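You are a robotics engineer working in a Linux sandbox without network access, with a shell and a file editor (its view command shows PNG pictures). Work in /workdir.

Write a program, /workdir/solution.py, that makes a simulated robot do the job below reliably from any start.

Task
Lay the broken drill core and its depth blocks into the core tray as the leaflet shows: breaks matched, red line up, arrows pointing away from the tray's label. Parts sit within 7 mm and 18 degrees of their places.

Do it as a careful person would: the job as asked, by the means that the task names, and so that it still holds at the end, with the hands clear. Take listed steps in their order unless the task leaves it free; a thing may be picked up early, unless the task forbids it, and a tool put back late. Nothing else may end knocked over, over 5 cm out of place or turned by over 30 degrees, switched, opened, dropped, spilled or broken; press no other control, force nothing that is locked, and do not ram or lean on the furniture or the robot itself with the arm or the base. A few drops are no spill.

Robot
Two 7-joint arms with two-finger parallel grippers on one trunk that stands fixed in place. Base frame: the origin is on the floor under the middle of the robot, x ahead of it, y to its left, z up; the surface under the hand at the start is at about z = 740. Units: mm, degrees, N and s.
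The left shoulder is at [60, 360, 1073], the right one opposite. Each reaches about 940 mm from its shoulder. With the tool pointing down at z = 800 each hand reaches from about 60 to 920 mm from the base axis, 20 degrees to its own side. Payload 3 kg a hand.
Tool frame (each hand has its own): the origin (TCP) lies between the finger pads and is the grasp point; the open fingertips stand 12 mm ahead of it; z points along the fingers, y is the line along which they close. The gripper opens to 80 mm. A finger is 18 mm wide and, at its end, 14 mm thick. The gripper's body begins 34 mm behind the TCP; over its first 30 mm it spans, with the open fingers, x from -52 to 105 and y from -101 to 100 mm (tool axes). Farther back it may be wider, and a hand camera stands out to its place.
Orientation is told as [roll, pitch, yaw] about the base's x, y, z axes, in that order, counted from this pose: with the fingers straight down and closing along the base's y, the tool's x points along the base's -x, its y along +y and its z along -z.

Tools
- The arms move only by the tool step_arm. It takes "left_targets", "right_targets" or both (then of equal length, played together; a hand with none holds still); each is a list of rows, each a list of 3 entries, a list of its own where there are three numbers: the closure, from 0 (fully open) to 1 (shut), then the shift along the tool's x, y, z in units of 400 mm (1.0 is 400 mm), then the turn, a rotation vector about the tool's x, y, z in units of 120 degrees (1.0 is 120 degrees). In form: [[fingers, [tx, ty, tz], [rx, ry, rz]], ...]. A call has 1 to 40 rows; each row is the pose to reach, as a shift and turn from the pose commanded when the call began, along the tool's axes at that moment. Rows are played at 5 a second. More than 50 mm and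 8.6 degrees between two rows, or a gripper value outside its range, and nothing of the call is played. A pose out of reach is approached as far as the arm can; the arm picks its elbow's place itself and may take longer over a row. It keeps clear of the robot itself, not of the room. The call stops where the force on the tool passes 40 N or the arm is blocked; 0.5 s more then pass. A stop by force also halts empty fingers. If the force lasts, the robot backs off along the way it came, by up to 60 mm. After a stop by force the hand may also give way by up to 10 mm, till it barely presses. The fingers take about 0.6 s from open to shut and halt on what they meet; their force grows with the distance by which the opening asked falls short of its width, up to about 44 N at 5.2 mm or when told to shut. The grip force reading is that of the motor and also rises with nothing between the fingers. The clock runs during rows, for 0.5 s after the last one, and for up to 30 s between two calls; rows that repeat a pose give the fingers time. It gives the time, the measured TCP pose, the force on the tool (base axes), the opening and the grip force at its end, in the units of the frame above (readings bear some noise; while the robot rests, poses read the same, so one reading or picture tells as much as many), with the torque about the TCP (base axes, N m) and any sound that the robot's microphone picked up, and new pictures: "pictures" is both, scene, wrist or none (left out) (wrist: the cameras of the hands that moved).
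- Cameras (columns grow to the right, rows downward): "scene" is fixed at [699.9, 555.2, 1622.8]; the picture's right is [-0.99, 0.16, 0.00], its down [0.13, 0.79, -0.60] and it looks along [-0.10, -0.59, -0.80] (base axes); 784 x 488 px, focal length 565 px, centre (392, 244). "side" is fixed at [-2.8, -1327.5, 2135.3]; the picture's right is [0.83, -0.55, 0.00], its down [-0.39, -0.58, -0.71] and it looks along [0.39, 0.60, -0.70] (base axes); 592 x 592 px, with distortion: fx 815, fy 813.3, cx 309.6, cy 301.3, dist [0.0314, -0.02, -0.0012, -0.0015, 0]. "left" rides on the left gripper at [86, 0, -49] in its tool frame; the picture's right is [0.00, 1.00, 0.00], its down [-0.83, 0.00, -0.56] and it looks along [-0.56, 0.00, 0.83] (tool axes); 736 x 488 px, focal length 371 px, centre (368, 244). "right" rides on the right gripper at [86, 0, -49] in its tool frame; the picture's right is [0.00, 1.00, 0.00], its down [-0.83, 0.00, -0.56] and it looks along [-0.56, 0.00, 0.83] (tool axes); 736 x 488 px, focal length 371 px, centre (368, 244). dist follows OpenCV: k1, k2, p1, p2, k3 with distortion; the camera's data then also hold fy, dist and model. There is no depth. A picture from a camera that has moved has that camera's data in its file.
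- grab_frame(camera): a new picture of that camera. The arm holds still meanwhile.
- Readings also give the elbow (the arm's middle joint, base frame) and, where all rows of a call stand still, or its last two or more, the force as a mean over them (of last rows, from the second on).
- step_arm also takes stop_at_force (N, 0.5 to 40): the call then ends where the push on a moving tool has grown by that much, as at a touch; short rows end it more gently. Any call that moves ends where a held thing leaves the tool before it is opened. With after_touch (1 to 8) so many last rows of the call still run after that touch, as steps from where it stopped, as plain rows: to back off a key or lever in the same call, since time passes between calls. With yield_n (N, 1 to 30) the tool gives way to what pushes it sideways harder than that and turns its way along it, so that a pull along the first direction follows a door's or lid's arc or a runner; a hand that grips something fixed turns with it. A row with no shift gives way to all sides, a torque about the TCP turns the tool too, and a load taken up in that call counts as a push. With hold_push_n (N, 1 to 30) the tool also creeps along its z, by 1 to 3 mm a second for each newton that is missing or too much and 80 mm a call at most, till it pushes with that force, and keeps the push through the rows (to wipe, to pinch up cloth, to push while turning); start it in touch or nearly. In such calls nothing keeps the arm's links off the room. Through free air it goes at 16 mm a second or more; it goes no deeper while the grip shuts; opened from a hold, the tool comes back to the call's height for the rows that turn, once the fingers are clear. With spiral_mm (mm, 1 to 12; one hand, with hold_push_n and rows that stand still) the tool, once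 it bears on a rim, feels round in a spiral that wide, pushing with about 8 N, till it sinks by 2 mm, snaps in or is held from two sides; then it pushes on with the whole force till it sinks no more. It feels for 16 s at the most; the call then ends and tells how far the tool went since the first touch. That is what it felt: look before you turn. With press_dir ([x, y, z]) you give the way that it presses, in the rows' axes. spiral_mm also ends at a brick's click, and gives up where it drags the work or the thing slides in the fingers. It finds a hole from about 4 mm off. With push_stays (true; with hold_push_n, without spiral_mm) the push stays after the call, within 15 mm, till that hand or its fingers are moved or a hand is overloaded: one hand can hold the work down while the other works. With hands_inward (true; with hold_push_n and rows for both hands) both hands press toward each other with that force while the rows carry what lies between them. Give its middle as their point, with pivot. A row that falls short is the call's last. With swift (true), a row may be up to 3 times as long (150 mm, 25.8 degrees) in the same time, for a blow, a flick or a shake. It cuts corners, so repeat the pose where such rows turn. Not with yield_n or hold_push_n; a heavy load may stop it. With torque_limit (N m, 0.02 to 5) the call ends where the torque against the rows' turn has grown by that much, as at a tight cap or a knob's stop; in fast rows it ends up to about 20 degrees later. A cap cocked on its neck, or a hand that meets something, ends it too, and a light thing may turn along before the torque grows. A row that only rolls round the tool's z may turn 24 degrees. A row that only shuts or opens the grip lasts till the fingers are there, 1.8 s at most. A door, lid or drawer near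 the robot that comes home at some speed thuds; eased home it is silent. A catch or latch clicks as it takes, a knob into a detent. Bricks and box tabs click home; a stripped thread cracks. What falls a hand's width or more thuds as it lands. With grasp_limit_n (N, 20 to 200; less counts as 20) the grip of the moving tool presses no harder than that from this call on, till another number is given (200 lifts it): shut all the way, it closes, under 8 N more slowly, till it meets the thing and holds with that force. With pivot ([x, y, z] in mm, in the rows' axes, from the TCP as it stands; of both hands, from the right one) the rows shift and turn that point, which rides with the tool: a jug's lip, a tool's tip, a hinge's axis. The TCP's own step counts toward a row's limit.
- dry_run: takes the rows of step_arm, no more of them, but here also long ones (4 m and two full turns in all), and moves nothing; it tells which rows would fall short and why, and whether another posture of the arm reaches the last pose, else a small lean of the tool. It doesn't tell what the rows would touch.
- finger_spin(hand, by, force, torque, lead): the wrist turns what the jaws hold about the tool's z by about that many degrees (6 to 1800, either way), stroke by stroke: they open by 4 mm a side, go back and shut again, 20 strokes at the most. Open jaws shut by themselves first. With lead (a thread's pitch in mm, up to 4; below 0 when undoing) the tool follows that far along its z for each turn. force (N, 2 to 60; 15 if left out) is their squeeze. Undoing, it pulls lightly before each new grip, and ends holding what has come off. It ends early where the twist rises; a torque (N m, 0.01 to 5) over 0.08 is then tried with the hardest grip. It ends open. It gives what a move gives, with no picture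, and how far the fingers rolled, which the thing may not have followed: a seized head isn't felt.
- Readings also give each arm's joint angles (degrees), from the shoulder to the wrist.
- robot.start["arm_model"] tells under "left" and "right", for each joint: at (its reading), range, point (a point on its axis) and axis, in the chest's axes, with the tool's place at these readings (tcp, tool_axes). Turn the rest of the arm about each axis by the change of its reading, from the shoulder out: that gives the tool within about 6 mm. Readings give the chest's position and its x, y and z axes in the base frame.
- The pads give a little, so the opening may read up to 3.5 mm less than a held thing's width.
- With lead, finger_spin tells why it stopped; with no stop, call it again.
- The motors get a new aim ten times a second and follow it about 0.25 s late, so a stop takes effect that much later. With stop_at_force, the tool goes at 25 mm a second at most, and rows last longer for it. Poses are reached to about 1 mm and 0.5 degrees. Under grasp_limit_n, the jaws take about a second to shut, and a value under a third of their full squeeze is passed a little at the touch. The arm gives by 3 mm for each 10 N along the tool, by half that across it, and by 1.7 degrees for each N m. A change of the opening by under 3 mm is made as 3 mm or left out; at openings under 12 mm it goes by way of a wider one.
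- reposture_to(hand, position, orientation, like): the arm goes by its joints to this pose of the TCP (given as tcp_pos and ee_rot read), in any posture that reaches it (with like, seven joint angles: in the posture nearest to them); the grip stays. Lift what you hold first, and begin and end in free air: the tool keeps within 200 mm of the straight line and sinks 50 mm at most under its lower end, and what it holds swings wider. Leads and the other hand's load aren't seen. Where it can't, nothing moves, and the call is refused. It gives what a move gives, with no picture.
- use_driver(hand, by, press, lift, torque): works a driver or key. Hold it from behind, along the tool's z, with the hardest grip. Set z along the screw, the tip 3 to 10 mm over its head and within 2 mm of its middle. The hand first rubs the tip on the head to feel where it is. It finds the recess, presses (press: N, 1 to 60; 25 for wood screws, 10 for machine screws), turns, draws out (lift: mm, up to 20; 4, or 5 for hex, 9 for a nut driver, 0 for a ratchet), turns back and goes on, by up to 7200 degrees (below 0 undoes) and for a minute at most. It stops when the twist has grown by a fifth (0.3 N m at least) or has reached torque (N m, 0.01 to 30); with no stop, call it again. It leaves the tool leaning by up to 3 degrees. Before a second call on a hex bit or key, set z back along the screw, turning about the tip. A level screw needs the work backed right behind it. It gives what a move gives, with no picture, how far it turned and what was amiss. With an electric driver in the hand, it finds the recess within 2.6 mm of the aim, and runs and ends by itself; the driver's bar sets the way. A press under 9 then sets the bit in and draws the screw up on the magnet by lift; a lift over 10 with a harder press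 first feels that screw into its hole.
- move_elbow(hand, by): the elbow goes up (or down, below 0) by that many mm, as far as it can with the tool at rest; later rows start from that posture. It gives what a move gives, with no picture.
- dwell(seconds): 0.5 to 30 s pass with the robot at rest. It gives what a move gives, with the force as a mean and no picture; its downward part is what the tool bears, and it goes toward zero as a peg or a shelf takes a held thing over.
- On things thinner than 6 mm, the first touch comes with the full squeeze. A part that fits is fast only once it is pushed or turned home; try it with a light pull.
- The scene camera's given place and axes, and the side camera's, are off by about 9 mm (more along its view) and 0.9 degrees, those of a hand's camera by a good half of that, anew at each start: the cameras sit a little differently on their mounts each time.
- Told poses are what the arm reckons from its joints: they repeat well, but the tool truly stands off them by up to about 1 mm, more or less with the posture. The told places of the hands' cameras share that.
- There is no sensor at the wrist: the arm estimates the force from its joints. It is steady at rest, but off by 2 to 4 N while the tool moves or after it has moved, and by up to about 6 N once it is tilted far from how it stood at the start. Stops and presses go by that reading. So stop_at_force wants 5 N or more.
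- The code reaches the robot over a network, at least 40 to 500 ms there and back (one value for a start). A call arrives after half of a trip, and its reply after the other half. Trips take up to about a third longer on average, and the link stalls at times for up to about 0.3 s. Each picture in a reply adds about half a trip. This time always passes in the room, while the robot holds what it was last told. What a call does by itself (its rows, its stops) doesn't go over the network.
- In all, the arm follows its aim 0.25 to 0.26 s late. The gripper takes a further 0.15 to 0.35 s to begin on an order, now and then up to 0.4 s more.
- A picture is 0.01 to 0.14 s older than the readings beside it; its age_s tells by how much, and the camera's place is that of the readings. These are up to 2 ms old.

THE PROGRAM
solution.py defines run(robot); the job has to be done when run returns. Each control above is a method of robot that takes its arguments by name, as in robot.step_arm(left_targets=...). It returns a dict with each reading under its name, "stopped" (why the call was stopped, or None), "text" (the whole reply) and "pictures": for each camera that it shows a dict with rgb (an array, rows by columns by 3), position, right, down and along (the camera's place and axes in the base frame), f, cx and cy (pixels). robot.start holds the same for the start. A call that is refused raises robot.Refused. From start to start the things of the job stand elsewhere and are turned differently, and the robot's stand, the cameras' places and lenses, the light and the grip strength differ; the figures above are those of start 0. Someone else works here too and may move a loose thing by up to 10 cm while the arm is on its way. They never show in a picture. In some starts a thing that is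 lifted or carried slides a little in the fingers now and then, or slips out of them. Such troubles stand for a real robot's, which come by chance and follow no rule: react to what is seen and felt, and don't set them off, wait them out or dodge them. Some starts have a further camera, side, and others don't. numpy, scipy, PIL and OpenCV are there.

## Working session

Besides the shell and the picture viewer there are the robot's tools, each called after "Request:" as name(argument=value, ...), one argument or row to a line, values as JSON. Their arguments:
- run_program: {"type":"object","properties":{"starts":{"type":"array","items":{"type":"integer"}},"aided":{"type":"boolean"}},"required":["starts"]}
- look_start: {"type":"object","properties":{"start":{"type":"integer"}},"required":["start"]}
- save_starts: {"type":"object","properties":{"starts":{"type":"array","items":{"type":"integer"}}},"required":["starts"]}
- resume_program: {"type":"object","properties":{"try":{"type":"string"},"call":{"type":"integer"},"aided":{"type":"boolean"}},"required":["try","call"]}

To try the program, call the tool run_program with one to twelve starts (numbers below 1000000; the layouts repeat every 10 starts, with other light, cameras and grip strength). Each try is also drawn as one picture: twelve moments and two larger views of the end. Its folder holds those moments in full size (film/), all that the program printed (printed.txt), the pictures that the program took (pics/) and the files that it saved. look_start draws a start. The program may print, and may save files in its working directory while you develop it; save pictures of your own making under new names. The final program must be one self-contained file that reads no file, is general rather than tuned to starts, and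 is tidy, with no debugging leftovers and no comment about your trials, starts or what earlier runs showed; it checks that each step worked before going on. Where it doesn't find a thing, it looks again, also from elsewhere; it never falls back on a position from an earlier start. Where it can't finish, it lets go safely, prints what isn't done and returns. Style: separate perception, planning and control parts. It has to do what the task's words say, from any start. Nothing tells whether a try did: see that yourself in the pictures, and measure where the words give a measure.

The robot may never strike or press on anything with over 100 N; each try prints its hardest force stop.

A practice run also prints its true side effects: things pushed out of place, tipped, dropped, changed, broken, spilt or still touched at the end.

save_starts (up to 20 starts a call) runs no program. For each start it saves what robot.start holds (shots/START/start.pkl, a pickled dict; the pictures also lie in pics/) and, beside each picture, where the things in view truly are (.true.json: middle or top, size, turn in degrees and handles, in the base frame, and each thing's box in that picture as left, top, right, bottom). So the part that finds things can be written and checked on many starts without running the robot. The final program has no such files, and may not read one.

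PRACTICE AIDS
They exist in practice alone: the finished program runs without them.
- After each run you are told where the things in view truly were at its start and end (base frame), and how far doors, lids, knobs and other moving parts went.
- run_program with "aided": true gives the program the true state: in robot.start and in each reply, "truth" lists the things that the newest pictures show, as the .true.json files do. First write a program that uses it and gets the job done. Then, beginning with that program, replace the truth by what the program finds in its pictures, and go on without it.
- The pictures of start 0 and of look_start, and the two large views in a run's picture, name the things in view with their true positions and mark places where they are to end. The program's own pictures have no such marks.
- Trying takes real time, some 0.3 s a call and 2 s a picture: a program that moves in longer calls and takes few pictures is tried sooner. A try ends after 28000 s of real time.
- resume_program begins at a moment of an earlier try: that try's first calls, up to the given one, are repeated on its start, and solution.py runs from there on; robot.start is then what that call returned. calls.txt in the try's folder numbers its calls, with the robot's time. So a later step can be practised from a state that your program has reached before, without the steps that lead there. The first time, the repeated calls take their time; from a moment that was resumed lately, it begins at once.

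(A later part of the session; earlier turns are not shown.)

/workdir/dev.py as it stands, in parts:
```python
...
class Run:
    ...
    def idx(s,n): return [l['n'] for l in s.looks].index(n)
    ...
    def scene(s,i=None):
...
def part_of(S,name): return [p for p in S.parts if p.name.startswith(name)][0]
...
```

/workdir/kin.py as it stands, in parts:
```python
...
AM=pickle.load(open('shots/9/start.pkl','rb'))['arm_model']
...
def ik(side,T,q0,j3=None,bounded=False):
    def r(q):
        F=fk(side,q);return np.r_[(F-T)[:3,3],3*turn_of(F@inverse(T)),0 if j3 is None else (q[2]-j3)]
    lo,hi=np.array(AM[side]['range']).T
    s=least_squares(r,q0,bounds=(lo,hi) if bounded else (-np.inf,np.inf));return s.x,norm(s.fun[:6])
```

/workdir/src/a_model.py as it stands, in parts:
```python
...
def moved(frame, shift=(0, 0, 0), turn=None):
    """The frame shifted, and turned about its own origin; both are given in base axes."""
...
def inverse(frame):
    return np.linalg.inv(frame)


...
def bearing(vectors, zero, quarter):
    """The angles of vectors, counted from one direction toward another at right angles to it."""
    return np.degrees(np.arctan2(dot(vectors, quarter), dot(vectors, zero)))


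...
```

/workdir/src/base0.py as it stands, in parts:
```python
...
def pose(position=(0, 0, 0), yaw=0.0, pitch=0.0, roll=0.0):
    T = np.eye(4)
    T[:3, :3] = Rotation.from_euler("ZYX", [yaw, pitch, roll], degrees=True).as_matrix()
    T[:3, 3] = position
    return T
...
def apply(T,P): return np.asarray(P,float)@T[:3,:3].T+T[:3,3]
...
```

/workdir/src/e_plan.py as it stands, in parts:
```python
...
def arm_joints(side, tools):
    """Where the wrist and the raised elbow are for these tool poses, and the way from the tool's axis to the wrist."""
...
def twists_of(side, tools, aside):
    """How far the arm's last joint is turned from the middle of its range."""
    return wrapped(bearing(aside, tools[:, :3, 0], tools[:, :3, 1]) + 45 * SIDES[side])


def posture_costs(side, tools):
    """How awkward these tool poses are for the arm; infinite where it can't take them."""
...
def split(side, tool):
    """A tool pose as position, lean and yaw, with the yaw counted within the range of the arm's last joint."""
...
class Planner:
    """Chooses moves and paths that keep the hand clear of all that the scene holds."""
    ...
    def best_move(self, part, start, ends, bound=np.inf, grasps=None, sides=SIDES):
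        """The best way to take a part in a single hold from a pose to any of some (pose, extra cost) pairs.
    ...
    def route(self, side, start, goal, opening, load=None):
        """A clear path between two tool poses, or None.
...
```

Request:
run_program(
  starts=[70,72,73,74,75,79],
)

```text
start 70: the program ran to its end; ended at 859 s after 395 calls; force stops 0; side effects: none; picture: runs/028_start70/film.png
truly, at the start (base frame, mm): yellow depth block middle [546.0, -277.0, 760.0], turned -91.0 degrees; short laterite piece middle [527.0, -506.0, 758.0], turned -99.0 degrees; long laterite piece middle [551.0, 123.0, 758.0], turned -102.0 degrees; short sandstone piece middle [874.0, 223.0, 758.0], turned 43.0 degrees; long sandstone piece middle [707.0, -614.0, 766.0], turned -91.0 degrees; green depth block middle [561.0, -435.0, 760.0], turned -51.0 degrees; long marl piece middle [632.0, 121.0, 766.0], turned -90.0 degrees; short marl piece middle [906.0, -617.0, 758.0], turned -39.0 degrees; long limestone piece middle [639.0, -619.0, 766.0], turned 89.0 degrees; short limestone piece middle [648.0, 250.0, 758.0], turned 63.0 degrees; red depth block middle [553.0, -97.0, 760.0], turned 167.0 degrees; short basalt piece middle [708.0, -491.0, 766.0], turned -91.0 degrees; long basalt piece middle [700.0, 6.0, 766.0], turned -90.0 degrees; short granite piece middle [897.0, 88.0, 758.0], turned 178.0 degrees; long granite piece middle [567.0, -618.0, 758.0], turned -57.0 degrees; white depth block middle [564.0, -161.0, 760.0], turned 83.0 degrees
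truly, at the end (base frame, mm): yellow depth block middle [773.0, -117.0, 765.0], turned 90.0 degrees; short laterite piece middle [772.0, -161.0, 763.0], turned -90.0 degrees; long laterite piece middle [773.0, -228.0, 763.0], turned -90.0 degrees; short sandstone piece middle [773.0, -299.0, 763.0], turned -90.0 degrees; long sandstone piece middle [774.0, -364.0, 763.0], turned -90.0 degrees; green depth block middle [715.0, -118.0, 765.0], turned 90.0 degrees; long marl piece middle [716.0, -176.0, 763.0], turned -90.0 degrees; short marl piece middle [716.0, -241.0, 763.0], turned -90.0 degrees; long limestone piece middle [715.0, -313.0, 763.0], turned -90.0 degrees; short limestone piece middle [715.0, -379.0, 763.0], turned -90.0 degrees; red depth block middle [657.0, -116.0, 765.0], turned -90.0 degrees; short basalt piece middle [657.0, -156.0, 763.0], turned -90.0 degrees; long basalt piece middle [658.0, -220.0, 763.0], turned -90.0 degrees; short granite piece middle [657.0, -282.0, 763.0], turned -90.0 degrees; long granite piece middle [657.0, -350.0, 763.0], turned -90.0 degrees; white depth block middle [658.0, -401.0, 765.0], turned 90.0 degrees
Done: all parts are seen within 1.9 mm and 2.3 degrees of their places.

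start 72: the program ran to its end; ended at 821 s after 382 calls; force stops 0; side effects: none; picture: runs/028_start72/film.png
truly, at the start (base frame, mm): yellow depth block middle [583.0, -144.0, 760.0], turned -170.0 degrees; short laterite piece middle [654.0, -594.0, 758.0], turned -168.0 degrees; long laterite piece middle [554.0, 113.0, 758.0], turned -68.0 degrees; short sandstone piece middle [850.0, 179.0, 758.0], turned -175.0 degrees; long sandstone piece middle [700.0, -470.0, 766.0], turned -90.0 degrees; green depth block middle [535.0, -2.0, 760.0], turned 164.0 degrees; long marl piece middle [550.0, 235.0, 758.0], turned -13.0 degrees; short marl piece middle [550.0, -336.0, 758.0], turned -122.0 degrees; long limestone piece middle [551.0, -436.0, 758.0], turned -174.0 degrees; short limestone piece middle [848.0, 369.0, 758.0], turned -54.0 degrees; red depth block middle [541.0, -203.0, 760.0], turned 148.0 degrees; short basalt piece middle [700.0, -347.0, 766.0], turned -90.0 degrees; long basalt piece middle [700.0, 156.0, 766.0], turned -90.0 degrees; short granite piece middle [768.0, 290.0, 766.0], turned 90.0 degrees; long granite piece middle [547.0, -532.0, 758.0], turned -175.0 degrees; white depth block middle [586.0, -84.0, 760.0], turned -100.0 degrees
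truly, at the end (base frame, mm): yellow depth block middle [773.0, 33.0, 765.0], turned -90.0 degrees; short laterite piece middle [773.0, -12.0, 763.0], turned -91.0 degrees; long laterite piece middle [774.0, -79.0, 763.0], turned -90.0 degrees; short sandstone piece middle [774.0, -150.0, 763.0], turned -90.0 degrees; long sandstone piece middle [774.0, -214.0, 763.0], turned -90.0 degrees; green depth block middle [715.0, 34.0, 765.0], turned -90.0 degrees; long marl piece middle [715.0, -26.0, 763.0], turned -90.0 degrees; short marl piece middle [716.0, -92.0, 763.0], turned -90.0 degrees; long limestone piece middle [716.0, -164.0, 763.0], turned -90.0 degrees; short limestone piece middle [716.0, -229.0, 763.0], turned -90.0 degrees; red depth block middle [658.0, 34.0, 765.0], turned -90.0 degrees; short basalt piece middle [657.0, -8.0, 763.0], turned -90.0 degrees; long basalt piece middle [656.0, -72.0, 763.0], turned -90.0 degrees; short granite piece middle [657.0, -133.0, 763.0], turned -90.0 degrees; long granite piece middle [657.0, -200.0, 763.0], turned -90.0 degrees; white depth block middle [657.0, -252.0, 765.0], turned -90.0 degrees
The short limestone piece slipped out of the hand.
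Done: all parts are seen within 1.8 mm and 3.8 degrees of their places.

start 73: the program ran to its end; ended at 732 s after 328 calls; force stops 0; side effects: none; picture: runs/028_start73/film.png
truly, at the start (base frame, mm): yellow depth block middle [588.0, -174.0, 760.0], turned 167.0 degrees; short laterite piece middle [905.0, -544.0, 758.0], turned -172.0 degrees; long laterite piece middle [749.0, 337.0, 758.0], turned 142.0 degrees; short sandstone piece middle [635.0, -16.0, 758.0], turned -107.0 degrees; long sandstone piece middle [750.0, -519.0, 766.0], turned -90.0 degrees; green depth block middle [607.0, 122.0, 760.0], turned 31.0 degrees; long marl piece middle [682.0, 221.0, 766.0], turned -90.0 degrees; short marl piece middle [818.0, -539.0, 766.0], turned -90.0 degrees; long limestone piece middle [666.0, -654.0, 758.0], turned -28.0 degrees; short limestone piece middle [601.0, 245.0, 758.0], turned 179.0 degrees; red depth block middle [622.0, -286.0, 760.0], turned 164.0 degrees; short basalt piece middle [750.0, -397.0, 766.0], turned -90.0 degrees; long basalt piece middle [750.0, 106.0, 766.0], turned -90.0 degrees; short granite piece middle [915.0, 209.0, 758.0], turned -78.0 degrees; long granite piece middle [607.0, -423.0, 758.0], turned 71.0 degrees; white depth block middle [593.0, -100.0, 760.0], turned 134.0 degrees
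truly, at the end (base frame, mm): yellow depth block middle [824.0, -17.0, 765.0], turned -90.0 degrees; short laterite piece middle [823.0, -61.0, 763.0], turned -90.0 degrees; long laterite piece middle [823.0, -129.0, 763.0], turned -90.0 degrees; short sandstone piece middle [823.0, -200.0, 763.0], turned -90.0 degrees; long sandstone piece middle [824.0, -264.0, 763.0], turned -90.0 degrees; green depth block middle [765.0, -18.0, 765.0], turned -90.0 degrees; long marl piece middle [765.0, -75.0, 763.0], turned -90.0 degrees; short marl piece middle [765.0, -140.0, 763.0], turned -90.0 degrees; long limestone piece middle [765.0, -214.0, 763.0], turned -90.0 degrees; short limestone piece middle [765.0, -280.0, 763.0], turned -90.0 degrees; red depth block middle [707.0, -18.0, 765.0], turned -90.0 degrees; short basalt piece middle [707.0, -58.0, 763.0], turned -90.0 degrees; long basalt piece middle [707.0, -122.0, 763.0], turned -90.0 degrees; short granite piece middle [707.0, -182.0, 763.0], turned -90.0 degrees; long granite piece middle [707.0, -250.0, 763.0], turned -90.0 degrees; white depth block middle [707.0, -301.0, 765.0], turned -90.0 degrees
Done: all parts are seen within 1.7 mm and 2.6 degrees of their places.

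start 74: the program ran to its end; ended at 1049 s after 467 calls; force stops 0; side effects: none; picture: runs/028_start74/film.png
truly, at the start (base frame, mm): yellow depth block middle [581.0, -176.0, 760.0], turned -174.0 degrees; short laterite piece middle [550.0, -373.0, 758.0], turned -57.0 degrees; long laterite piece middle [861.0, 276.0, 758.0], turned -123.0 degrees; short sandstone piece middle [648.0, 172.0, 766.0], turned 90.0 degrees; long sandstone piece middle [637.0, -600.0, 758.0], turned -27.0 degrees; green depth block middle [581.0, -10.0, 760.0], turned -46.0 degrees; long marl piece middle [648.0, 298.0, 766.0], turned -90.0 degrees; short marl piece middle [858.0, -456.0, 758.0], turned 82.0 degrees; long limestone piece middle [865.0, -376.0, 758.0], turned 2.0 degrees; short limestone piece middle [561.0, 143.0, 758.0], turned 155.0 degrees; red depth block middle [546.0, -73.0, 760.0], turned -156.0 degrees; short basalt piece middle [558.0, -460.0, 758.0], turned -90.0 degrees; long basalt piece middle [716.0, 183.0, 766.0], turned -90.0 degrees; short granite piece middle [784.0, 317.0, 766.0], turned 90.0 degrees; long granite piece middle [768.0, -355.0, 766.0], turned -90.0 degrees; white depth block middle [542.0, -230.0, 760.0], turned -86.0 degrees
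truly, at the end (base frame, mm): yellow depth block middle [773.0, 33.0, 765.0], turned -90.0 degrees; short laterite piece middle [773.0, -9.0, 763.0], turned -90.0 degrees; long laterite piece middle [774.0, -78.0, 763.0], turned -90.0 degrees; short sandstone piece middle [773.0, -150.0, 763.0], turned -90.0 degrees; long sandstone piece middle [773.0, -214.0, 763.0], turned -90.0 degrees; green depth block middle [715.0, 34.0, 765.0], turned 90.0 degrees; long marl piece middle [715.0, -25.0, 763.0], turned -90.0 degrees; short marl piece middle [715.0, -89.0, 763.0], turned -90.0 degrees; long limestone piece middle [715.0, -162.0, 763.0], turned -90.0 degrees; short limestone piece middle [714.0, -230.0, 763.0], turned -90.0 degrees; red depth block middle [657.0, 34.0, 765.0], turned 90.0 degrees; short basalt piece middle [656.0, -6.0, 763.0], turned -90.0 degrees; long basalt piece middle [657.0, -73.0, 763.0], turned -90.0 degrees; short granite piece middle [657.0, -134.0, 763.0], turned -90.0 degrees; long granite piece middle [656.0, -200.0, 763.0], turned -90.0 degrees; white depth block middle [657.0, -253.0, 765.0], turned -90.0 degrees
The long sandstone piece slipped out of the hand.
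The long sandstone piece slipped out of the hand.
The green depth block slipped out of the hand.
The long basalt piece slipped out of the hand.
Done: all parts are seen within 1.7 mm and 2.9 degrees of their places.

start 75: the program ran to its end; ended at 761 s after 330 calls; force stops 0; side effects: none; picture: runs/028_start75/film.png
truly, at the start (base frame, mm): yellow depth block middle [566.0, -201.0, 760.0], turned -7.0 degrees; short laterite piece middle [581.0, -748.0, 758.0], turned -174.0 degrees; long laterite piece middle [895.0, 81.0, 758.0], turned 19.0 degrees; short sandstone piece middle [557.0, -74.0, 758.0], turned 178.0 degrees; long sandstone piece middle [700.0, -619.0, 766.0], turned -90.0 degrees; green depth block middle [570.0, -151.0, 760.0], turned 103.0 degrees; long marl piece middle [632.0, 121.0, 766.0], turned -90.0 degrees; short marl piece middle [892.0, -640.0, 758.0], turned 95.0 degrees; long limestone piece middle [632.0, -626.0, 766.0], turned 90.0 degrees; short limestone piece middle [900.0, 192.0, 758.0], turned 58.0 degrees; red depth block middle [562.0, -656.0, 760.0], turned -104.0 degrees; short basalt piece middle [700.0, -497.0, 766.0], turned -90.0 degrees; long basalt piece middle [570.0, 162.0, 758.0], turned 65.0 degrees; short granite piece middle [652.0, 250.0, 758.0], turned 33.0 degrees; long granite piece middle [555.0, -531.0, 758.0], turned 121.0 degrees; white depth block middle [559.0, 79.0, 760.0], turned -66.0 degrees
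truly, at the end (base frame, mm): yellow depth block middle [773.0, -117.0, 765.0], turned -89.0 degrees; short laterite piece middle [774.0, -161.0, 763.0], turned -90.0 degrees; long laterite piece middle [773.0, -229.0, 763.0], turned -90.0 degrees; short sandstone piece middle [773.0, -300.0, 763.0], turned -90.0 degrees; long sandstone piece middle [774.0, -364.0, 763.0], turned -90.0 degrees; green depth block middle [715.0, -118.0, 765.0], turned 90.0 degrees; long marl piece middle [715.0, -175.0, 763.0], turned -90.0 degrees; short marl piece middle [715.0, -240.0, 763.0], turned -90.0 degrees; long limestone piece middle [715.0, -312.0, 763.0], turned -89.0 degrees; short limestone piece middle [715.0, -379.0, 763.0], turned -91.0 degrees; red depth block middle [657.0, -119.0, 765.0], turned 89.0 degrees; short basalt piece middle [656.0, -158.0, 763.0], turned -90.0 degrees; long basalt piece middle [658.0, -222.0, 763.0], turned -90.0 degrees; short granite piece middle [656.0, -282.0, 763.0], turned -90.0 degrees; long granite piece middle [657.0, -350.0, 763.0], turned -90.0 degrees; white depth block middle [657.0, -402.0, 765.0], turned -90.0 degrees
Done: all parts are seen within 1.6 mm and 2.7 degrees of their places.

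start 79: the program crashed; ended at 4583 s after 1402 calls; force stops 0; side effects: cr piece6 on the floor; picture: runs/028_start79/film.png
truly, at the start (base frame, mm): yellow depth block middle [543.0, -304.0, 760.0], turned -26.0 degrees; short laterite piece middle [632.0, -300.0, 766.0], turned -90.0 degrees; long laterite piece middle [557.0, 163.0, 758.0], turned -108.0 degrees; short sandstone piece middle [632.0, 195.0, 766.0], turned 90.0 degrees; long sandstone piece middle [700.0, -419.0, 766.0], turned -90.0 degrees; green depth block middle [553.0, 55.0, 760.0], turned -25.0 degrees; long marl piece middle [687.0, 446.0, 758.0], turned 108.0 degrees; short marl piece middle [951.0, -344.0, 758.0], turned -109.0 degrees; long limestone piece middle [547.0, -460.0, 758.0], turned -123.0 degrees; short limestone piece middle [545.0, 309.0, 758.0], turned -86.0 degrees; red depth block middle [569.0, -207.0, 760.0], turned 47.0 degrees; short basalt piece middle [547.0, -118.0, 758.0], turned -107.0 degrees; long basalt piece middle [921.0, 272.0, 758.0], turned -88.0 degrees; short granite piece middle [850.0, 193.0, 758.0], turned 178.0 degrees; long granite piece middle [768.0, -305.0, 766.0], turned -90.0 degrees; white depth block middle [561.0, -16.0, 760.0], turned -38.0 degrees
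truly, at the end (base frame, mm): yellow depth block middle [774.0, 83.0, 765.0], turned 90.0 degrees; short laterite piece middle [773.0, 40.0, 763.0], turned -90.0 degrees; long laterite piece middle [773.0, -27.0, 763.0], turned -90.0 degrees; short sandstone piece middle [772.0, -98.0, 763.0], turned -90.0 degrees; long sandstone piece middle [774.0, -163.0, 763.0], turned -90.0 degrees; green depth block middle [715.0, 83.0, 765.0], turned 90.0 degrees; long marl piece middle [714.0, 24.0, 763.0], turned -90.0 degrees; short marl piece middle [640.0, 76.0, 778.0], turned 144.0 degrees; long limestone piece middle [465.0, -330.0, 18.0], turned -167.0 degrees; short limestone piece middle [545.0, 309.0, 758.0], turned -86.0 degrees; red depth block middle [569.0, -207.0, 760.0], turned 47.0 degrees; short basalt piece middle [547.0, -118.0, 758.0], turned -107.0 degrees; long basalt piece middle [921.0, 272.0, 758.0], turned -88.0 degrees; short granite piece middle [850.0, 193.0, 758.0], turned 178.0 degrees; long granite piece middle [768.0, -305.0, 766.0], turned -90.0 degrees; white depth block middle [561.0, -16.0, 760.0], turned -38.0 degrees
ot done: the long granite piece is not at its place in the tray.
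Not done: the white depth block is not at its place in the tray.
Traceback (most recent call last):
  File "solution.py", line 1971, in run
    try: _run(_Robot(robot))
         ~~~~^^^^^^^^^^^^^^^
  File "solution.py", line 1895, in run
    job.run()
    ~~~~~~~^^
  File "solution.py", line 1644, in run
    self.lay(due[0])
    ~~~~~~~~^^^^^^^^
  File "solution.py", line 1927, in g
    t=time.time();r=f(self,*a,**k);_S['dt']=time.time()-t;_S['b']=b
                    ~^^^^^^^^^^^^^
  File "solution.py", line 1753, in lay
    if move.side and (move := self.approach(move)).side:
                              ~~~~~~~~~~~~~^^^^^^
  File "solution.py", line 1768, in approach
    if arrived := self.travel(arm, above(expected @ move.grasp, HOVER)):
                  ~~~~~~~~~~~^^^^^^^^^^^^^^^^^^^^^^^^^^^^^^^^^^^^^^^^^^
  File "solution.py", line 1705, in travel
    return all(self.park(other) for other in self.arms.values() if other is not arm) and self.go(arm, goal, load)
           ~~~^^^^^^^^^^^^^^^^^^^^^^^^^^^^^^^^^^^^^^^^^^^^^^^^^^^^^^^^^^^^^^^^^^^^^^
  File "solution.py", line 1705, in <genexpr>
    return all(self.park(other) for other in self.arms.values() if other is not arm) and self.go(arm, goal, load)
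               ~~~~~~~~~^^^^^^^
  File "solution.py", line 1714, in park
    if not alike(arm.pose, arm.home, 30, 10) and self.go(arm, arm.home):
                                                 ~~~~~~~^^^^^^^^^^^^^^^
  File "solution.py", line 1709, in go
    if arrived := path is not None and arm.follow(path):
                                       ~~~~~~~~~~^^^^^^
  File "solution.py", line 1927, in g
    t=time.time();r=f(self,*a,**k);_S['dt']=time.time()-t;_S['b']=b
                    ~^^^^^^^^^^^^^
  File "solution.py", line 1586, in follow
    if not (self.play(tools, **options) and alike(self.pose, tools[-1], 1.3, 0.8)):
            ~~~~~~~~~^^^^^^^^^^^^^^^^^^
  File "solution.py", line 1578, in play
    reply = self.robot.step_arm(**{f"{self.side}_targets": rows}, **options)
  File "solution.py", line 1920, in call
    if _S['n']==1400: raise RuntimeError('dev cap on calls')
                      ^^^^^^^^^^^^^^^^^^^^^^^^^^^^^^^^^^^^^^
RuntimeError: dev cap on calls
```

```bash
cd /workdir; grep -n "LAY short marl" runs/028_start79/log.txt | head -1; awk '/LAY short marl/{f=1} f' runs/028_start79/log.txt | grep -v "SEARCHED.*True\|tray True\|PLACE" | sed 's/ piece//; s/  */ /g' | cut -c1-150 | head -130
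```

```text
126:212   455 LAY short marl piece [ 951.5 -346.2  758. ][-108.4   -0.    -0.7]
212 455 LAY short marl [ 951.5 -346.2 758. ][-108.4 -0. -0.7]
212 455 plan short marl right 38.3 touch open 80 lift 0.0 REST [ 924.1 -337. 758. ][-108.4 -0. -0.7] 1.0s
218 472 measure short marl [ 950.9 -346.3 758. ][-108.4 -0. -0. ] scores [10.7 10.7 10.7]
223 482 measure short marl [ 922.4 -325.4 757.9][-136.3 -0. 36.5] scores [0.6 0. 4.8 8.9 8.9]
223 482 plan short marl right 37.5 squar open 44 lift 0.0 REST [552. 72. 758.][135. -0. 18.] 2.7s
223 482 route False 0.7s [ 882.9 -388.6 823.6] yaw 125 tilt 27 lean -18 -> [ 909.8 -329.6 822.5] yaw -130 tilt 50 lean 5
225 492 plan short marl right 42.5 squar open 44 lift 0.0 REST [552. 72. 758.][135. -0. 18.] 3.4s
228 502 measure short marl [ 922.8 -325.4 757.9][-135.8 -0. 37. ] scores [10.5 10.5 10.5]
228 502 refined short marl right 17.6 squar open 44 lift 0.0 REST [552. 72. 758.][135. -0. 18.] 0.0s
230 507 grip r 0 gap 35.6 [ 914. -333.8 767.6] yaw -134 tilt 50 lean 1 F [-0.9 0.6 1.9]
236 522 ! None ['right hand out of reach, approached as far as the arm can: row 1 (row 1: joint 5, 6 at its end (1 is at the shoulder); short by 4.0 m
237 523 short right [649.2 0.3 836.8] yaw 58 tilt 44 lean -38 aim [541.4 78.3 792.3] yaw 115 tilt 52 lean -18
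238 523 hold [-1.1 0.3 0.6][ 0.3 0.9 -0.9] 
239 525 ! None ['right hand out of reach, approached as far as the arm can: row 2 (row 2: joint 5, 6 at its end (1 is at the shoulder); short by 8.0 m
240 526 short right [646.2 3.4 836.1] yaw 61 tilt 44 lean -40 aim [540.9 79.3 791.9] yaw 115 tilt 51 lean -17
241 526 hold [0. 0.5 0.4][-0.6 0.6 -0.1] 
241 526 release short marl right 9.9 squar open 44 lift 0.0 REST [552. 72. 758.][135. -0. 18.] 0.0s
241 526 release short marl right 16.5 squar open 44 lift 0.0 REST [540. 176. 758.][180. -0. 18.] 0.1s
242 529 ! None ['right hand out of reach, approached as far as the arm can: row 8 (row 8: joint 5, 6 at its end (1 is at the shoulder); short by 15.0 
243 530 short right [624.7 81.1 835.6] yaw 92 tilt 45 lean -45 aim [527.1 173.5 791.6] yaw 161 tilt 51 lean -17
244 530 hold [ 0.2 -0.2 -0.5][ 0.3 -0.7 -0.2] 
244 530 release short marl right 17.3 squar open 44 lift 0.0 REST [544. 124. 758.][135. -0. 18.] 0.1s
245 532 ! None ['right hand out of reach, approached as far as the arm can: row 2 (row 2: joint 5, 6 at its end (1 is at the shoulder); short by 19.0 
246 534 short right [623.8 81.5 835.8] yaw 93 tilt 46 lean -45 aim [533.2 131.3 791.9] yaw 116 tilt 51 lean -17
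247 534 hold [-0.3 0. 0.2][ 0.2 -0.2 0. ] 
247 534 release short marl right 17.6 squar open 44 lift 0.0 REST [552. 72. 758.][90. -0. 18.] 0.1s
248 535 ! None ['right hand out of reach, approached as far as the arm can: row 2 (row 2: joint 5, 6 at its end (1 is at the shoulder); short by 15.0 
249 536 short right [626.8 83.7 836. ] yaw 93 tilt 46 lean -45 aim [549.6 85.1 791.7] yaw 71 tilt 52 lean -17
250 536 hold [-0.1 -0.1 -0.1][-0.1 0.1 -0. ] 
250 536 release short marl right 17.5 squar open 44 lift 0.0 REST [536. 228. 758.][180. -0. 18.] 0.1s
251 540 ! stopped in row 12 (right hand): the force on the tool changed by as much as was asked; the []
252 542 short right [627.1 82.7 795.9] yaw 93 tilt 46 lean -46 aim [626.8 83.7 752. ] yaw 93 tilt 46 lean -45
253 543 grip r 44 gap 43.6 [626.9 83.2 796.1] yaw 93 tilt 46 lean -46 F [-1.8 -0.1 2.6]
255 545 measure short marl [639.4 76.3 779.2][145.3 -36.8 -41.9] scores [1.4 1.9 3.8 1.7 1.9 1.7 3.5 2. 4.2 2.2 2.5 2.5 1. 1.4 1. 1.3 0.6 8.5]
255 545 INSPECT
256 548 ! None ['right hand out of reach, approached as far as the arm can: row 5 (row 5: joint 5, 6 at its end (1 is at the shoulder); short by 17.0 
257 549 short right [613.8 36.1 851.5] yaw 80 tilt 35 lean -34 aim [ 736.6 -155.9 936.7] yaw -0 tilt 15 lean -0
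258 552 ! None ['right hand out of reach, approached as far as the arm can: row 12 (row 12: joint 5, 6 at its end (1 is at the shoulder); short by 19.
259 554 short right [ 470.4 -204.8 958.7] yaw 39 tilt 18 lean -11 aim [ 340. -430. 1060.] yaw 0 tilt 0 lean 0
260 554 ! None ['right hand out of reach, approached as far as the arm can: row 2 (row 2: joint 5, 6 at its end (1 is at the shoulder); short by 19.0 
261 556 short right [ 466. -212.7 960.7] yaw 38 tilt 18 lean -10 aim [ 340. -430. 1060.] yaw 0 tilt 0 lean 0
261 556 plan short marl right 13.0 squar open 44 lift 5.5 GOAL 0.2s
262 558 ! None ['right hand out of reach, approached as far as the arm can: row 8 (row 8: joint 6, 7 at its end (1 is at the shoulder); short by 13.0 
263 560 short right [534. -85.2 904.5] yaw 81 tilt 18 lean -13 aim [616.5 62.1 844.4] yaw 131 tilt 25 lean -22
264 561 ! None ['right hand out of reach, approached as far as the arm can: row 4 (row 4: joint 5, 6, 7 at its end (1 is at the shoulder); short by 19
265 563 short right [ 502.9 -139.9 926.7] yaw 68 tilt 16 lean -9 aim [ 340. -430. 1060.] yaw 0 tilt 0 lean 0
265 563 plan short marl right 14.5 squar open 44 lift 5.5 GOAL 0.2s
266 565 ! None ['right hand out of reach, approached as far as the arm can: row 9 (row 9: joint 5, 6 at its end (1 is at the shoulder); short by 15.0 
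267 567 short right [547.9 -57.1 891.4] yaw 17 tilt 20 lean 10 aim [616.5 62.1 844.4] yaw -49 tilt 25 lean 22
268 568 ! None ['right hand out of reach, approached as far as the arm can: row 4 (row 4: joint 5, 6 at its end (1 is at the shoulder); short by 19.0 
269 569 short right [ 516.3 -112.3 913.6] yaw 15 tilt 18 lean 9 aim [ 340. -430. 1060.] yaw 0 tilt 0 lean 0
269 569 plan short marl right 15.4 squar open 44 lift 5.5 GOAL 0.3s
270 572 ! None ['right hand out of reach, approached as far as the arm can: row 10 (row 10: joint 5, 6 at its end (1 is at the shoulder); short by 14.
271 574 short right [564.9 -25.8 878. ] yaw 72 tilt 21 lean -14 aim [616.5 62.3 844.2] yaw 124 tilt 24 lean -22
272 575 ! None ['right hand out of reach, approached as far as the arm can: row 6 (row 6: joint 5, 6 at its end (1 is at the shoulder); short by 29.0 
273 577 short right [ 511.8 -121.5 919.1] yaw 55 tilt 17 lean -7 aim [ 340. -430. 1060.] yaw 0 tilt 0 lean 0
273 577 plan short marl right 17.6 squar open 44 lift 1.4 REST [552. 72. 758.][180. -0. 0.] 2.0s
274 580 ! None ['right hand out of reach, approached as far as the arm can: row 3 (row 3: joint 5, 6 at its end (1 is at the shoulder); short by 16.0 
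275 581 short right [ 518.1 -110. 912.7] yaw 48 tilt 17 lean -4 aim [631.4 60.6 839.5] yaw -42 tilt 24 lean 15
276 582 ! None ['right hand out of reach, approached as far as the arm can: row 3 (row 3: joint 5, 6 at its end (1 is at the shoulder); short by 19.0 
277 584 short right [ 500.3 -140.7 925.1] yaw 43 tilt 16 lean -3 aim [ 340. -430. 1060.] yaw 0 tilt 0 lean 0
277 584 plan short marl right 18.0 squar open 44 lift 5.5 GOAL 2.2s
278 588 ! None ['right hand out of reach, approached as far as the arm can: row 5 (row 5: joint 5, 6 at its end (1 is at the shoulder); short by 8.0 m
279 589 short right [532. -84.4 903.6] yaw 68 tilt 18 lean -7 aim [616.5 62.1 844.4] yaw 131 tilt 25 lean -22
280 590 ! None ['right hand out of reach, approached as far as the arm can: row 4 (row 4: joint 5, 6 at its end (1 is at the shoulder); short by 28.0 
281 592 short right [ 504.6 -130.8 922.9] yaw 59 tilt 17 lean -4 aim [ 340. -430. 1060.] yaw 0 tilt 0 lean 0
281 592 plan short marl right 18.0 squar open 44 lift 1.4 REST [552. 72. 758.][180. -0. 0.] 2.6s
282 595 ! None ['right hand out of reach, approached as far as the arm can: row 2 (row 2: joint 5, 6 at its end (1 is at the shoulder); short by 10.0 
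283 596 short right [ 509.4 -122.7 920.3] yaw 62 tilt 17 lean -5 aim [631.4 60.6 839.5] yaw 138 tilt 24 lean -15
284 597 ! None ['right hand out of reach, approached as far as the arm can: row 2 (row 2: joint 5, 6 at its end (1 is at the shoulder); short by 8.0 m
285 599 short right [ 500.6 -138.6 929.2] yaw 60 tilt 17 lean -5 aim [ 340. -430. 1060.] yaw 0 tilt 0 lean 0
285 599 plan short marl left 18.2 squar open 44 lift 1.4 REST [552. 72. 758.][180. -0. 0.] 3.3s
286 602 ! None ['right hand out of reach, approached as far as the arm can: row 2 (row 2: joint 5, 6 at its end (1 is at the shoulder); short by 19.0 
287 604 short right [ 495.3 -147.1 932.7] yaw 58 tilt 17 lean -4 aim [ 340. -430. 1060.] yaw 0 tilt 0 lean 0
287 604 plan short marl left 19.0 squar open 44 lift 0.0 REST [544. 124. 758.][ 0. -0. 0.] 3.0s
288 607 ! None ['right hand out of reach, approached as far as the arm can: row 2 (row 2: joint 5, 6 at its end (1 is at the shoulder); short by 19.0 
289 609 short right [ 491.1 -155.1 936.8] yaw 56 tilt 17 lean -4 aim [ 340. -430. 1060.] yaw 0 tilt 0 lean 0
289 609 plan short marl right 19.0 squar open 44 lift 1.4 REST [552. 72. 758.][180. -0. 0.] 2.9s
290 612 ! None ['right hand out of reach, approached as far as the arm can: row 2 (row 2: joint 5, 6 at its end (1 is at the shoulder); short by 11.0 
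291 614 short right [ 494.7 -148.3 935. ] yaw 53 tilt 17 lean -2 aim [630.8 62. 837.7] yaw -35 tilt 41 lean 15
292 615 ! None ['right hand out of reach, approached as far as the arm can: row 2 (row 2: joint 5, 6 at its end (1 is at the shoulder); short by 19.0 
293 616 short right [ 490.4 -156. 939. ] yaw 51 tilt 17 lean -2 aim [ 340. -430. 1060.] yaw 0 tilt 0 lean 0
293 616 plan short marl right 19.5 squar open 44 lift 5.5 GOAL 2.8s
294 621 ! None ['right hand out of reach, approached as far as the arm can: row 8 (row 8: joint 5, 6 at its end (1 is at the shoulder); short by 10.0 
295 622 short right [543.7 -62.6 899.3] yaw 5 tilt 21 lean 15 aim [616.5 62.1 844.4] yaw -49 tilt 25 lean 22
296 624 ! None ['right hand out of reach, approached as far as the arm can: row 3 (row 3: joint 5, 6 at its end (1 is at the shoulder); short by 29.0 
297 625 short right [529.6 -86.8 911.3] yaw 5 tilt 20 lean 14 aim [ 340. -430. 1060.] yaw 0 tilt 0 lean 0
297 625 plan short marl right 20.0 squar open 44 lift 1.4 REST [552. 72. 758.][180. -0. 0.] 3.4s
298 629 ! None ['right hand out of reach, approached as far as the arm can: row 3 (row 3: joint 5, 6 at its end (1 is at the shoulder); short by 9.0 m
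299 631 short right [535.6 -78.9 908.6] yaw 12 tilt 20 lean 12 aim [631.6 60.2 839.9] yaw 133 tilt 16 lean -15
300 632 ! None ['right hand out of reach, approached as far as the arm can: row 3 (row 3: joint 5, 6 at its end (1 is at the shoulder); short by 27.0 
301 633 short right [ 521.5 -102.3 919.3] yaw 12 tilt 19 lean 11 aim [ 340. -430. 1060.] yaw 0 tilt 0 lean 0
301 633 plan short marl left 20.4 squar open 44 lift 1.4 REST [ 544. -276. 758.][180. -0. 0.] 3.3s
302 638 ! None ['right hand out of reach, approached as far as the arm can: row 2 (row 2: joint 5, 6 at its end (1 is at the shoulder); short by 8.0 m
303 639 short right [ 512. -118.9 928.1] yaw 11 tilt 19 lean 11 aim [ 340. -430. 1060.] yaw 0 tilt 0 lean 0
303 639 plan short marl right 20.4 squar open 44 lift 5.5 GOAL 3.2s
304 645 ! None ['right hand out of reach, approached as far as the arm can: row 11 (row 11: joint 5, 6 at its end (1 is at the shoulder); short by 14.
305 646 short right [566.5 -23.8 882.6] yaw 74 tilt 21 lean -14 aim [616.5 62.3 844.2] yaw 124 tilt 24 lean -22
306 648 ! None ['right hand out of reach, approached as far as the arm can: row 6 (row 6: joint 5, 6 at its end (1 is at the shoulder); short by 19.0 
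307 649 short right [ 507.1 -127.7 925.3] yaw 55 tilt 17 lean -7 aim [ 340. -430. 1060.] yaw 0 tilt 0 lean 0
307 649 plan short marl left 22.3 squar open 44 lift 0.0 REST [544. 124. 758.][ 0. -0. 0.] 4.0s
308 654 ! None ['right hand out of reach, approached as far as the arm can: row 3 (row 3: joint 5, 6 at its end (1 is at the shoulder); short by 28.0 
309 656 short right [ 493.3 -151. 933.9] yaw 51 tilt 16 lean -6 aim [ 340. -430. 1060.] yaw 0 tilt 0 lean 0
309 656 plan short marl right 22.6 squar open 44 lift 1.4 REST [552. 72. 758.][180. -0. 0.] 4.3s
310 661 ! None ['right hand out of reach, approached as far as the arm can: row 3 (row 3: joint 5, 6 at its end (1 is at the shoulder); short by 20.0 
311 662 short right [ 502.3 -137. 926. ] yaw 44 tilt 16 lean -3 aim [631.4 60.6 839.5] yaw -42 tilt 24 lean 15
312 663 ! None ['right hand out of reach, approached as far as the arm can: row 3 (row 3: joint 5, 6 at its end (1 is at the shoulder); short by 28.0 
313 665 short right [ 488.3 -159.6 933.7] yaw 40 tilt 16 lean -2 aim [ 340. -430. 1060.] yaw 0 tilt 0 lean 0
313 665 plan short marl right 23.0 squar open 44 lift 5.5 GOAL 5.0s
314 671 ! None ['right hand out of reach, approached as far as the arm can: row 7 (row 7: joint 6, 7 at its end (1 is at the shoulder); short by 21.0 
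315 672 short right [536. -74.3 898.1] yaw 76 tilt 19 lean -9 aim [616.5 62.1 844.4] yaw 131 tilt 25 lean -22
316 674 ! None ['right hand out of reach, approached as far as the arm can: row 4 (row 4: joint 5, 6 at its end (1 is at the shoulder); short by 29.0 
317 675 short right [ 508.6 -122.2 918. ] yaw 65 tilt 17 lean -5 aim [ 340. -430. 1060.] yaw 0 tilt 0 lean 0
317 675 plan short marl right 23.0 squar open 44 lift 1.4 REST [552. 72. 758.][180. -0. 0.] 5.2s
318 681 ! None ['right hand out of reach, approached as far as the arm can: row 2 (row 2: joint 5, 6 at its end (1 is at the shoulder); short by 15.0 
319 682 short right [ 512.3 -117.2 915.8] yaw 67 tilt 17 lean -6 aim [631.4 60.6 839.5] yaw 138 tilt 24 lean -15
320 683 ! None ['right hand out of reach, approached as far as the arm can: row 3 (row 3: joint 5, 6 at its end (1 is at the shoulder); short by 29.0 
321 685 short right [ 497.4 -141. 928. ] yaw 62 tilt 17 lean -4 aim [ 340. -430. 1060.] yaw 0 tilt 0 lean 0
321 685 plan short marl left 23.2 squar open 44 lift 1.4 REST [552. 72. 758.][180. -0. 0.] 4.6s
322 690 ! None ['right hand out of reach, approached as far as the arm can: row 2 (row 2: joint 5, 6 at its end (1 is at the shoulder); short by 19.0 
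323 692 short right [ 492.9 -150. 931.6] yaw 60 tilt 17 lean -4 aim [ 340. -430. 1060.] yaw 0 tilt 0 lean 0
323 692 plan short marl left 24.0 squar open 44 lift 0.0 REST [544. 124. 758.][ 0. -0. 0.] 5.3s
324 698 ! None ['right hand out of reach, approached as far as the arm can: row 2 (row 2: joint 5, 6 at its end (1 is at the shoulder); short by 19.0 
325 699 short right [ 487.7 -157.8 935.5] yaw 58 tilt 17 lean -4 aim [ 340. -430. 1060.] yaw 0 tilt 0 lean 0
325 699 plan short marl right 24.0 squar open 44 lift 1.4 REST [552. 72. 758.][180. -0. 0.] 5.8s
326 705 ! None ['right hand out of reach, approached as far as the arm can: row 2 (row 2: joint 5, 6 at its end (1 is at the shoulder); short by 10.0 
327 707 short right [ 492.1 -151.6 933.4] yaw 55 tilt 17 lean -2 aim [630.8 62. 837.7] yaw -35 tilt 41 lean 15
328 708 ! None ['right hand out of reach, approached as far as the arm can: row 2 (row 2: joint 5, 6 at its end (1 is at the shoulder); short by 17.0 
329 709 short right [ 486.2 -160.5 938.4] yaw 53 tilt 17 lean -2 aim [ 340. -430. 1060.] yaw 0 tilt 0 lean 0
329 709 plan short marl right 24.5 squar open 44 lift 5.5 GOAL 6.5s
```

View /workdir/runs/028_start79/film.png

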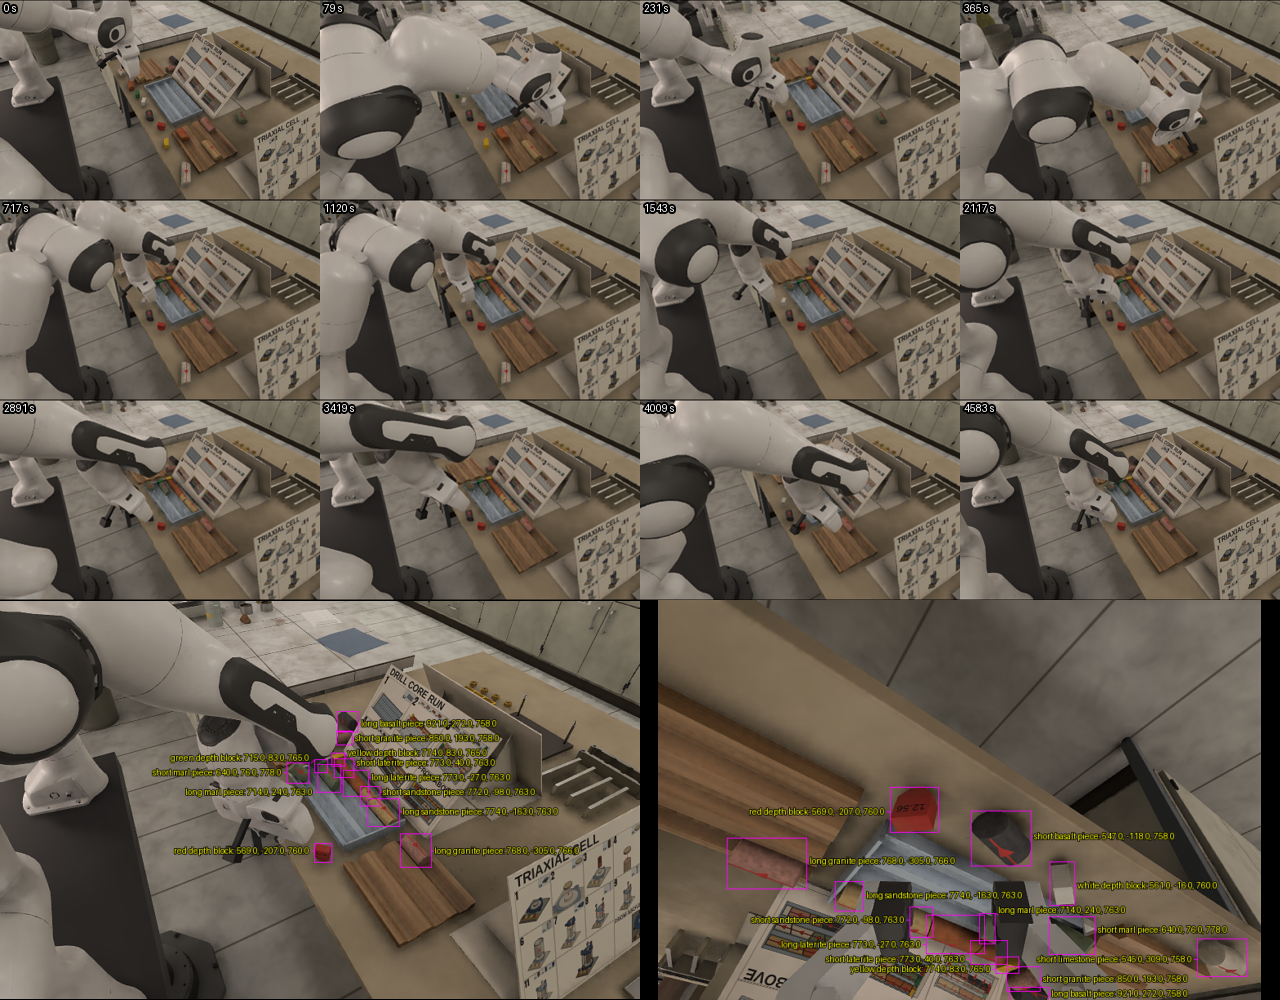

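```bash
cd /workdir && cat kin.py | head -60; sed -n 223,238p runs/028_start79/calls.txt | tr '\n' ';'; grep -n "long limestone" runs/028_start79/log.txt | grep -v "plan\|SEARCHED" | head; grep -n "grip" runs/028_start79/log.txt | tail -5 | cut -c1-150; grep -h "unwind" runs/02[1-8]*/log.txt | cut -c1-150 | head -20
```

```text
from dev import *
from scipy.optimize import least_squares
AM=pickle.load(open('shots/9/start.pkl','rb'))['arm_model']
def fk(side,q,allp=False):
    m=AM[side];T=np.eye(4);pts=[]
    for a,p,q0,qq in zip(m['axis'],m['point'],m['at'],q):
        pts.append(apply(T,p)+1073*Z)
        R=cv2.Rodrigues(np.radians(qq-q0)*unit(np.array(a)))[0];S=np.eye(4);S[:3,:3]=R;S[:3,3]=p-R@p;T=T@S
    E=np.eye(4);E[:3,:3]=np.array(m['tool_axes']).T;E[:3,3]=m['tcp']
    T=pose((0,0,1073))@T@E
    return (T,pts) if allp else T
def ik(side,T,q0,j3=None,bounded=False):
    def r(q):
        F=fk(side,q);return np.r_[(F-T)[:3,3],3*turn_of(F@inverse(T)),0 if j3 is None else (q[2]-j3)]
    lo,hi=np.array(AM[side]['range']).T
    s=least_squares(r,q0,bounds=(lo,hi) if bounded else (-np.inf,np.inf));return s.x,norm(s.fun[:6])
223 481.9 s grab_frame;224 490.9 s step_arm;225 491.7 s reposture_to;226 500.2 s step_arm;227 501.6 s step_arm;228 501.7 s grab_frame;229 505.5 s step_arm;230 507.1 s step_arm;231 508.5 s step_arm;232 513.7 s step_arm;233 515.1 s step_arm;234 519.5 s step_arm;235 520.9 s step_arm;236 521.8 s step_arm;237 523.2 s step_arm;238 523.3 s grab_frame;414:409  1124 LAY long limestone piece [ 547.9 -459.6  758. ][-123.1   -0.    -0.4]
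472:448  1180    measure long limestone piece [ 546.6 -459.7  758. ][-123.4   -0.    -0.1]  scores [9.8 9.8 9.8]
478:454  1187    measure long limestone piece [ 546.6 -459.8  758. ][-123.3   -0.    -0.3]  scores [10. 10. 10.]
503:477  1218    measure long limestone piece None  scores [0. 0. 0. 0.]
504:477  1218    LOST long limestone piece None 
524:495  1243 LAY long limestone piece None
123:210   454    grip l 44 gap 43.6 [714.5  28.8 770.4] yaw -90 tilt 0 lean -0 F [-0.7  0.3  0.4]
138:230   507    grip r 0 gap 35.6 [ 914.  -333.8  767.6] yaw -134 tilt 50 lean 1 F [-0.9  0.6  1.9]
166:253   543    grip r 44 gap 43.6 [626.9  83.2 796.1] yaw 93 tilt 46 lean -46 F [-1.8 -0.1  2.6]
479:456  1193    grip r 0 gap 35.6 [ 545.4 -458.4  768.5] yaw 58 tilt 13 lean -9 F [-0.1  0.1  3.5]
502:475  1216    grip r 44 gap 43.6 [ 595.5 -415.9  788.5] yaw 62 tilt 16 lean -12 F [-1.2 -0.1  3.8]
455  1105    unwind left [145.4, 51.7, -160.8, 161.7, 15.9, 69.3, -28.1] [2.0, -50.7, -15.0, 162.0, -12.4, 68.2, -2.8]
```

```bash
cd /workdir && cat > t57.py <<'E'
from kin import *
print(AM['right']['range'])
R=Run('028_start79');i=R.idx(228);S=R.scene(i);P=Planner(S);p=part_of(S,'short marl')
p.pose=pose((922.8,-325.4,757.9),-135.8,0,37)
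end=pose((552,72,758),135,0,18)
m=P.best_move(p,p.pose,[(end,0)],sides=['right']);print(m.cost)
a=moved(p.pose@m.grasp,25*Z);b=moved(end@m.grasp,25*Z);p.pose=None
path=P.route('right',a,b,36,apply(inverse(m.grasp),p.shape.skin))
w,e,aside=arm_joints('right',path);bend=bearing(e-w,-path[:,:3,2],aside);tw=twists_of('right',path,aside);pc=posture_costs('right',path)
q=np.array([0,60,0,20,0,90,0.]);q[6]=0
for k,T in enumerate(path):
    if k==0:
        best=min((ik('right',T,[0,60,0,20,0,j6,j7],0,True) for j6 in (60,120) for j7 in (-120,0,120)),key=lambda r:r[1]+abs(r[0][4])/100);q=best[0]
    q,err=ik('right',T,q,0)
    if k%2==0: print(k,split('right',T).round(),'bend %.0f twist %.0f cost %.0f'%(bend[k],tw[k],pc[k]),q.round(),round(err))
E
python t57.py
```

```text
[[-164.0, 164.0], [-99.0, 99.0], [-164.0, 164.0], [6.0, 174.0], [-164.0, 164.0], [-33.0, 179.0], [-209.0, 119.0]]
12.569237275355283Traceback (most recent call last):
  File "/workdir/t57.py", line 13, in <module>
    best=min((ik('right',T,[0,60,0,20,0,j6,j7],0,True) for j6 in (60,120) for j7 in (-120,0,120)),key=lambda r:r[1]+abs(r[0][4])/100);q=best[0]
  File "/workdir/t57.py", line 13, in <genexpr>
    best=min((ik('right',T,[0,60,0,20,0,j6,j7],0,True) for j6 in (60,120) for j7 in (-120,0,120)),key=lambda r:r[1]+abs(r[0][4])/100);q=best[0]
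              ~~^^^^^^^^^^^^^^^^^^^^^^^^^^^^^^^^^^^^^^
  File "/workdir/kin.py", line 16, in ik
    s=least_squares(r,q0,bounds=(lo,hi) if bounded else (-np.inf,np.inf));return s.x,norm(s.fun[:6])
    return func(*args, **kwargs)
    raise ValueError("Initial guess is outside of provided bounds")
ValueError: Initial guess is outside of provided bounds
```

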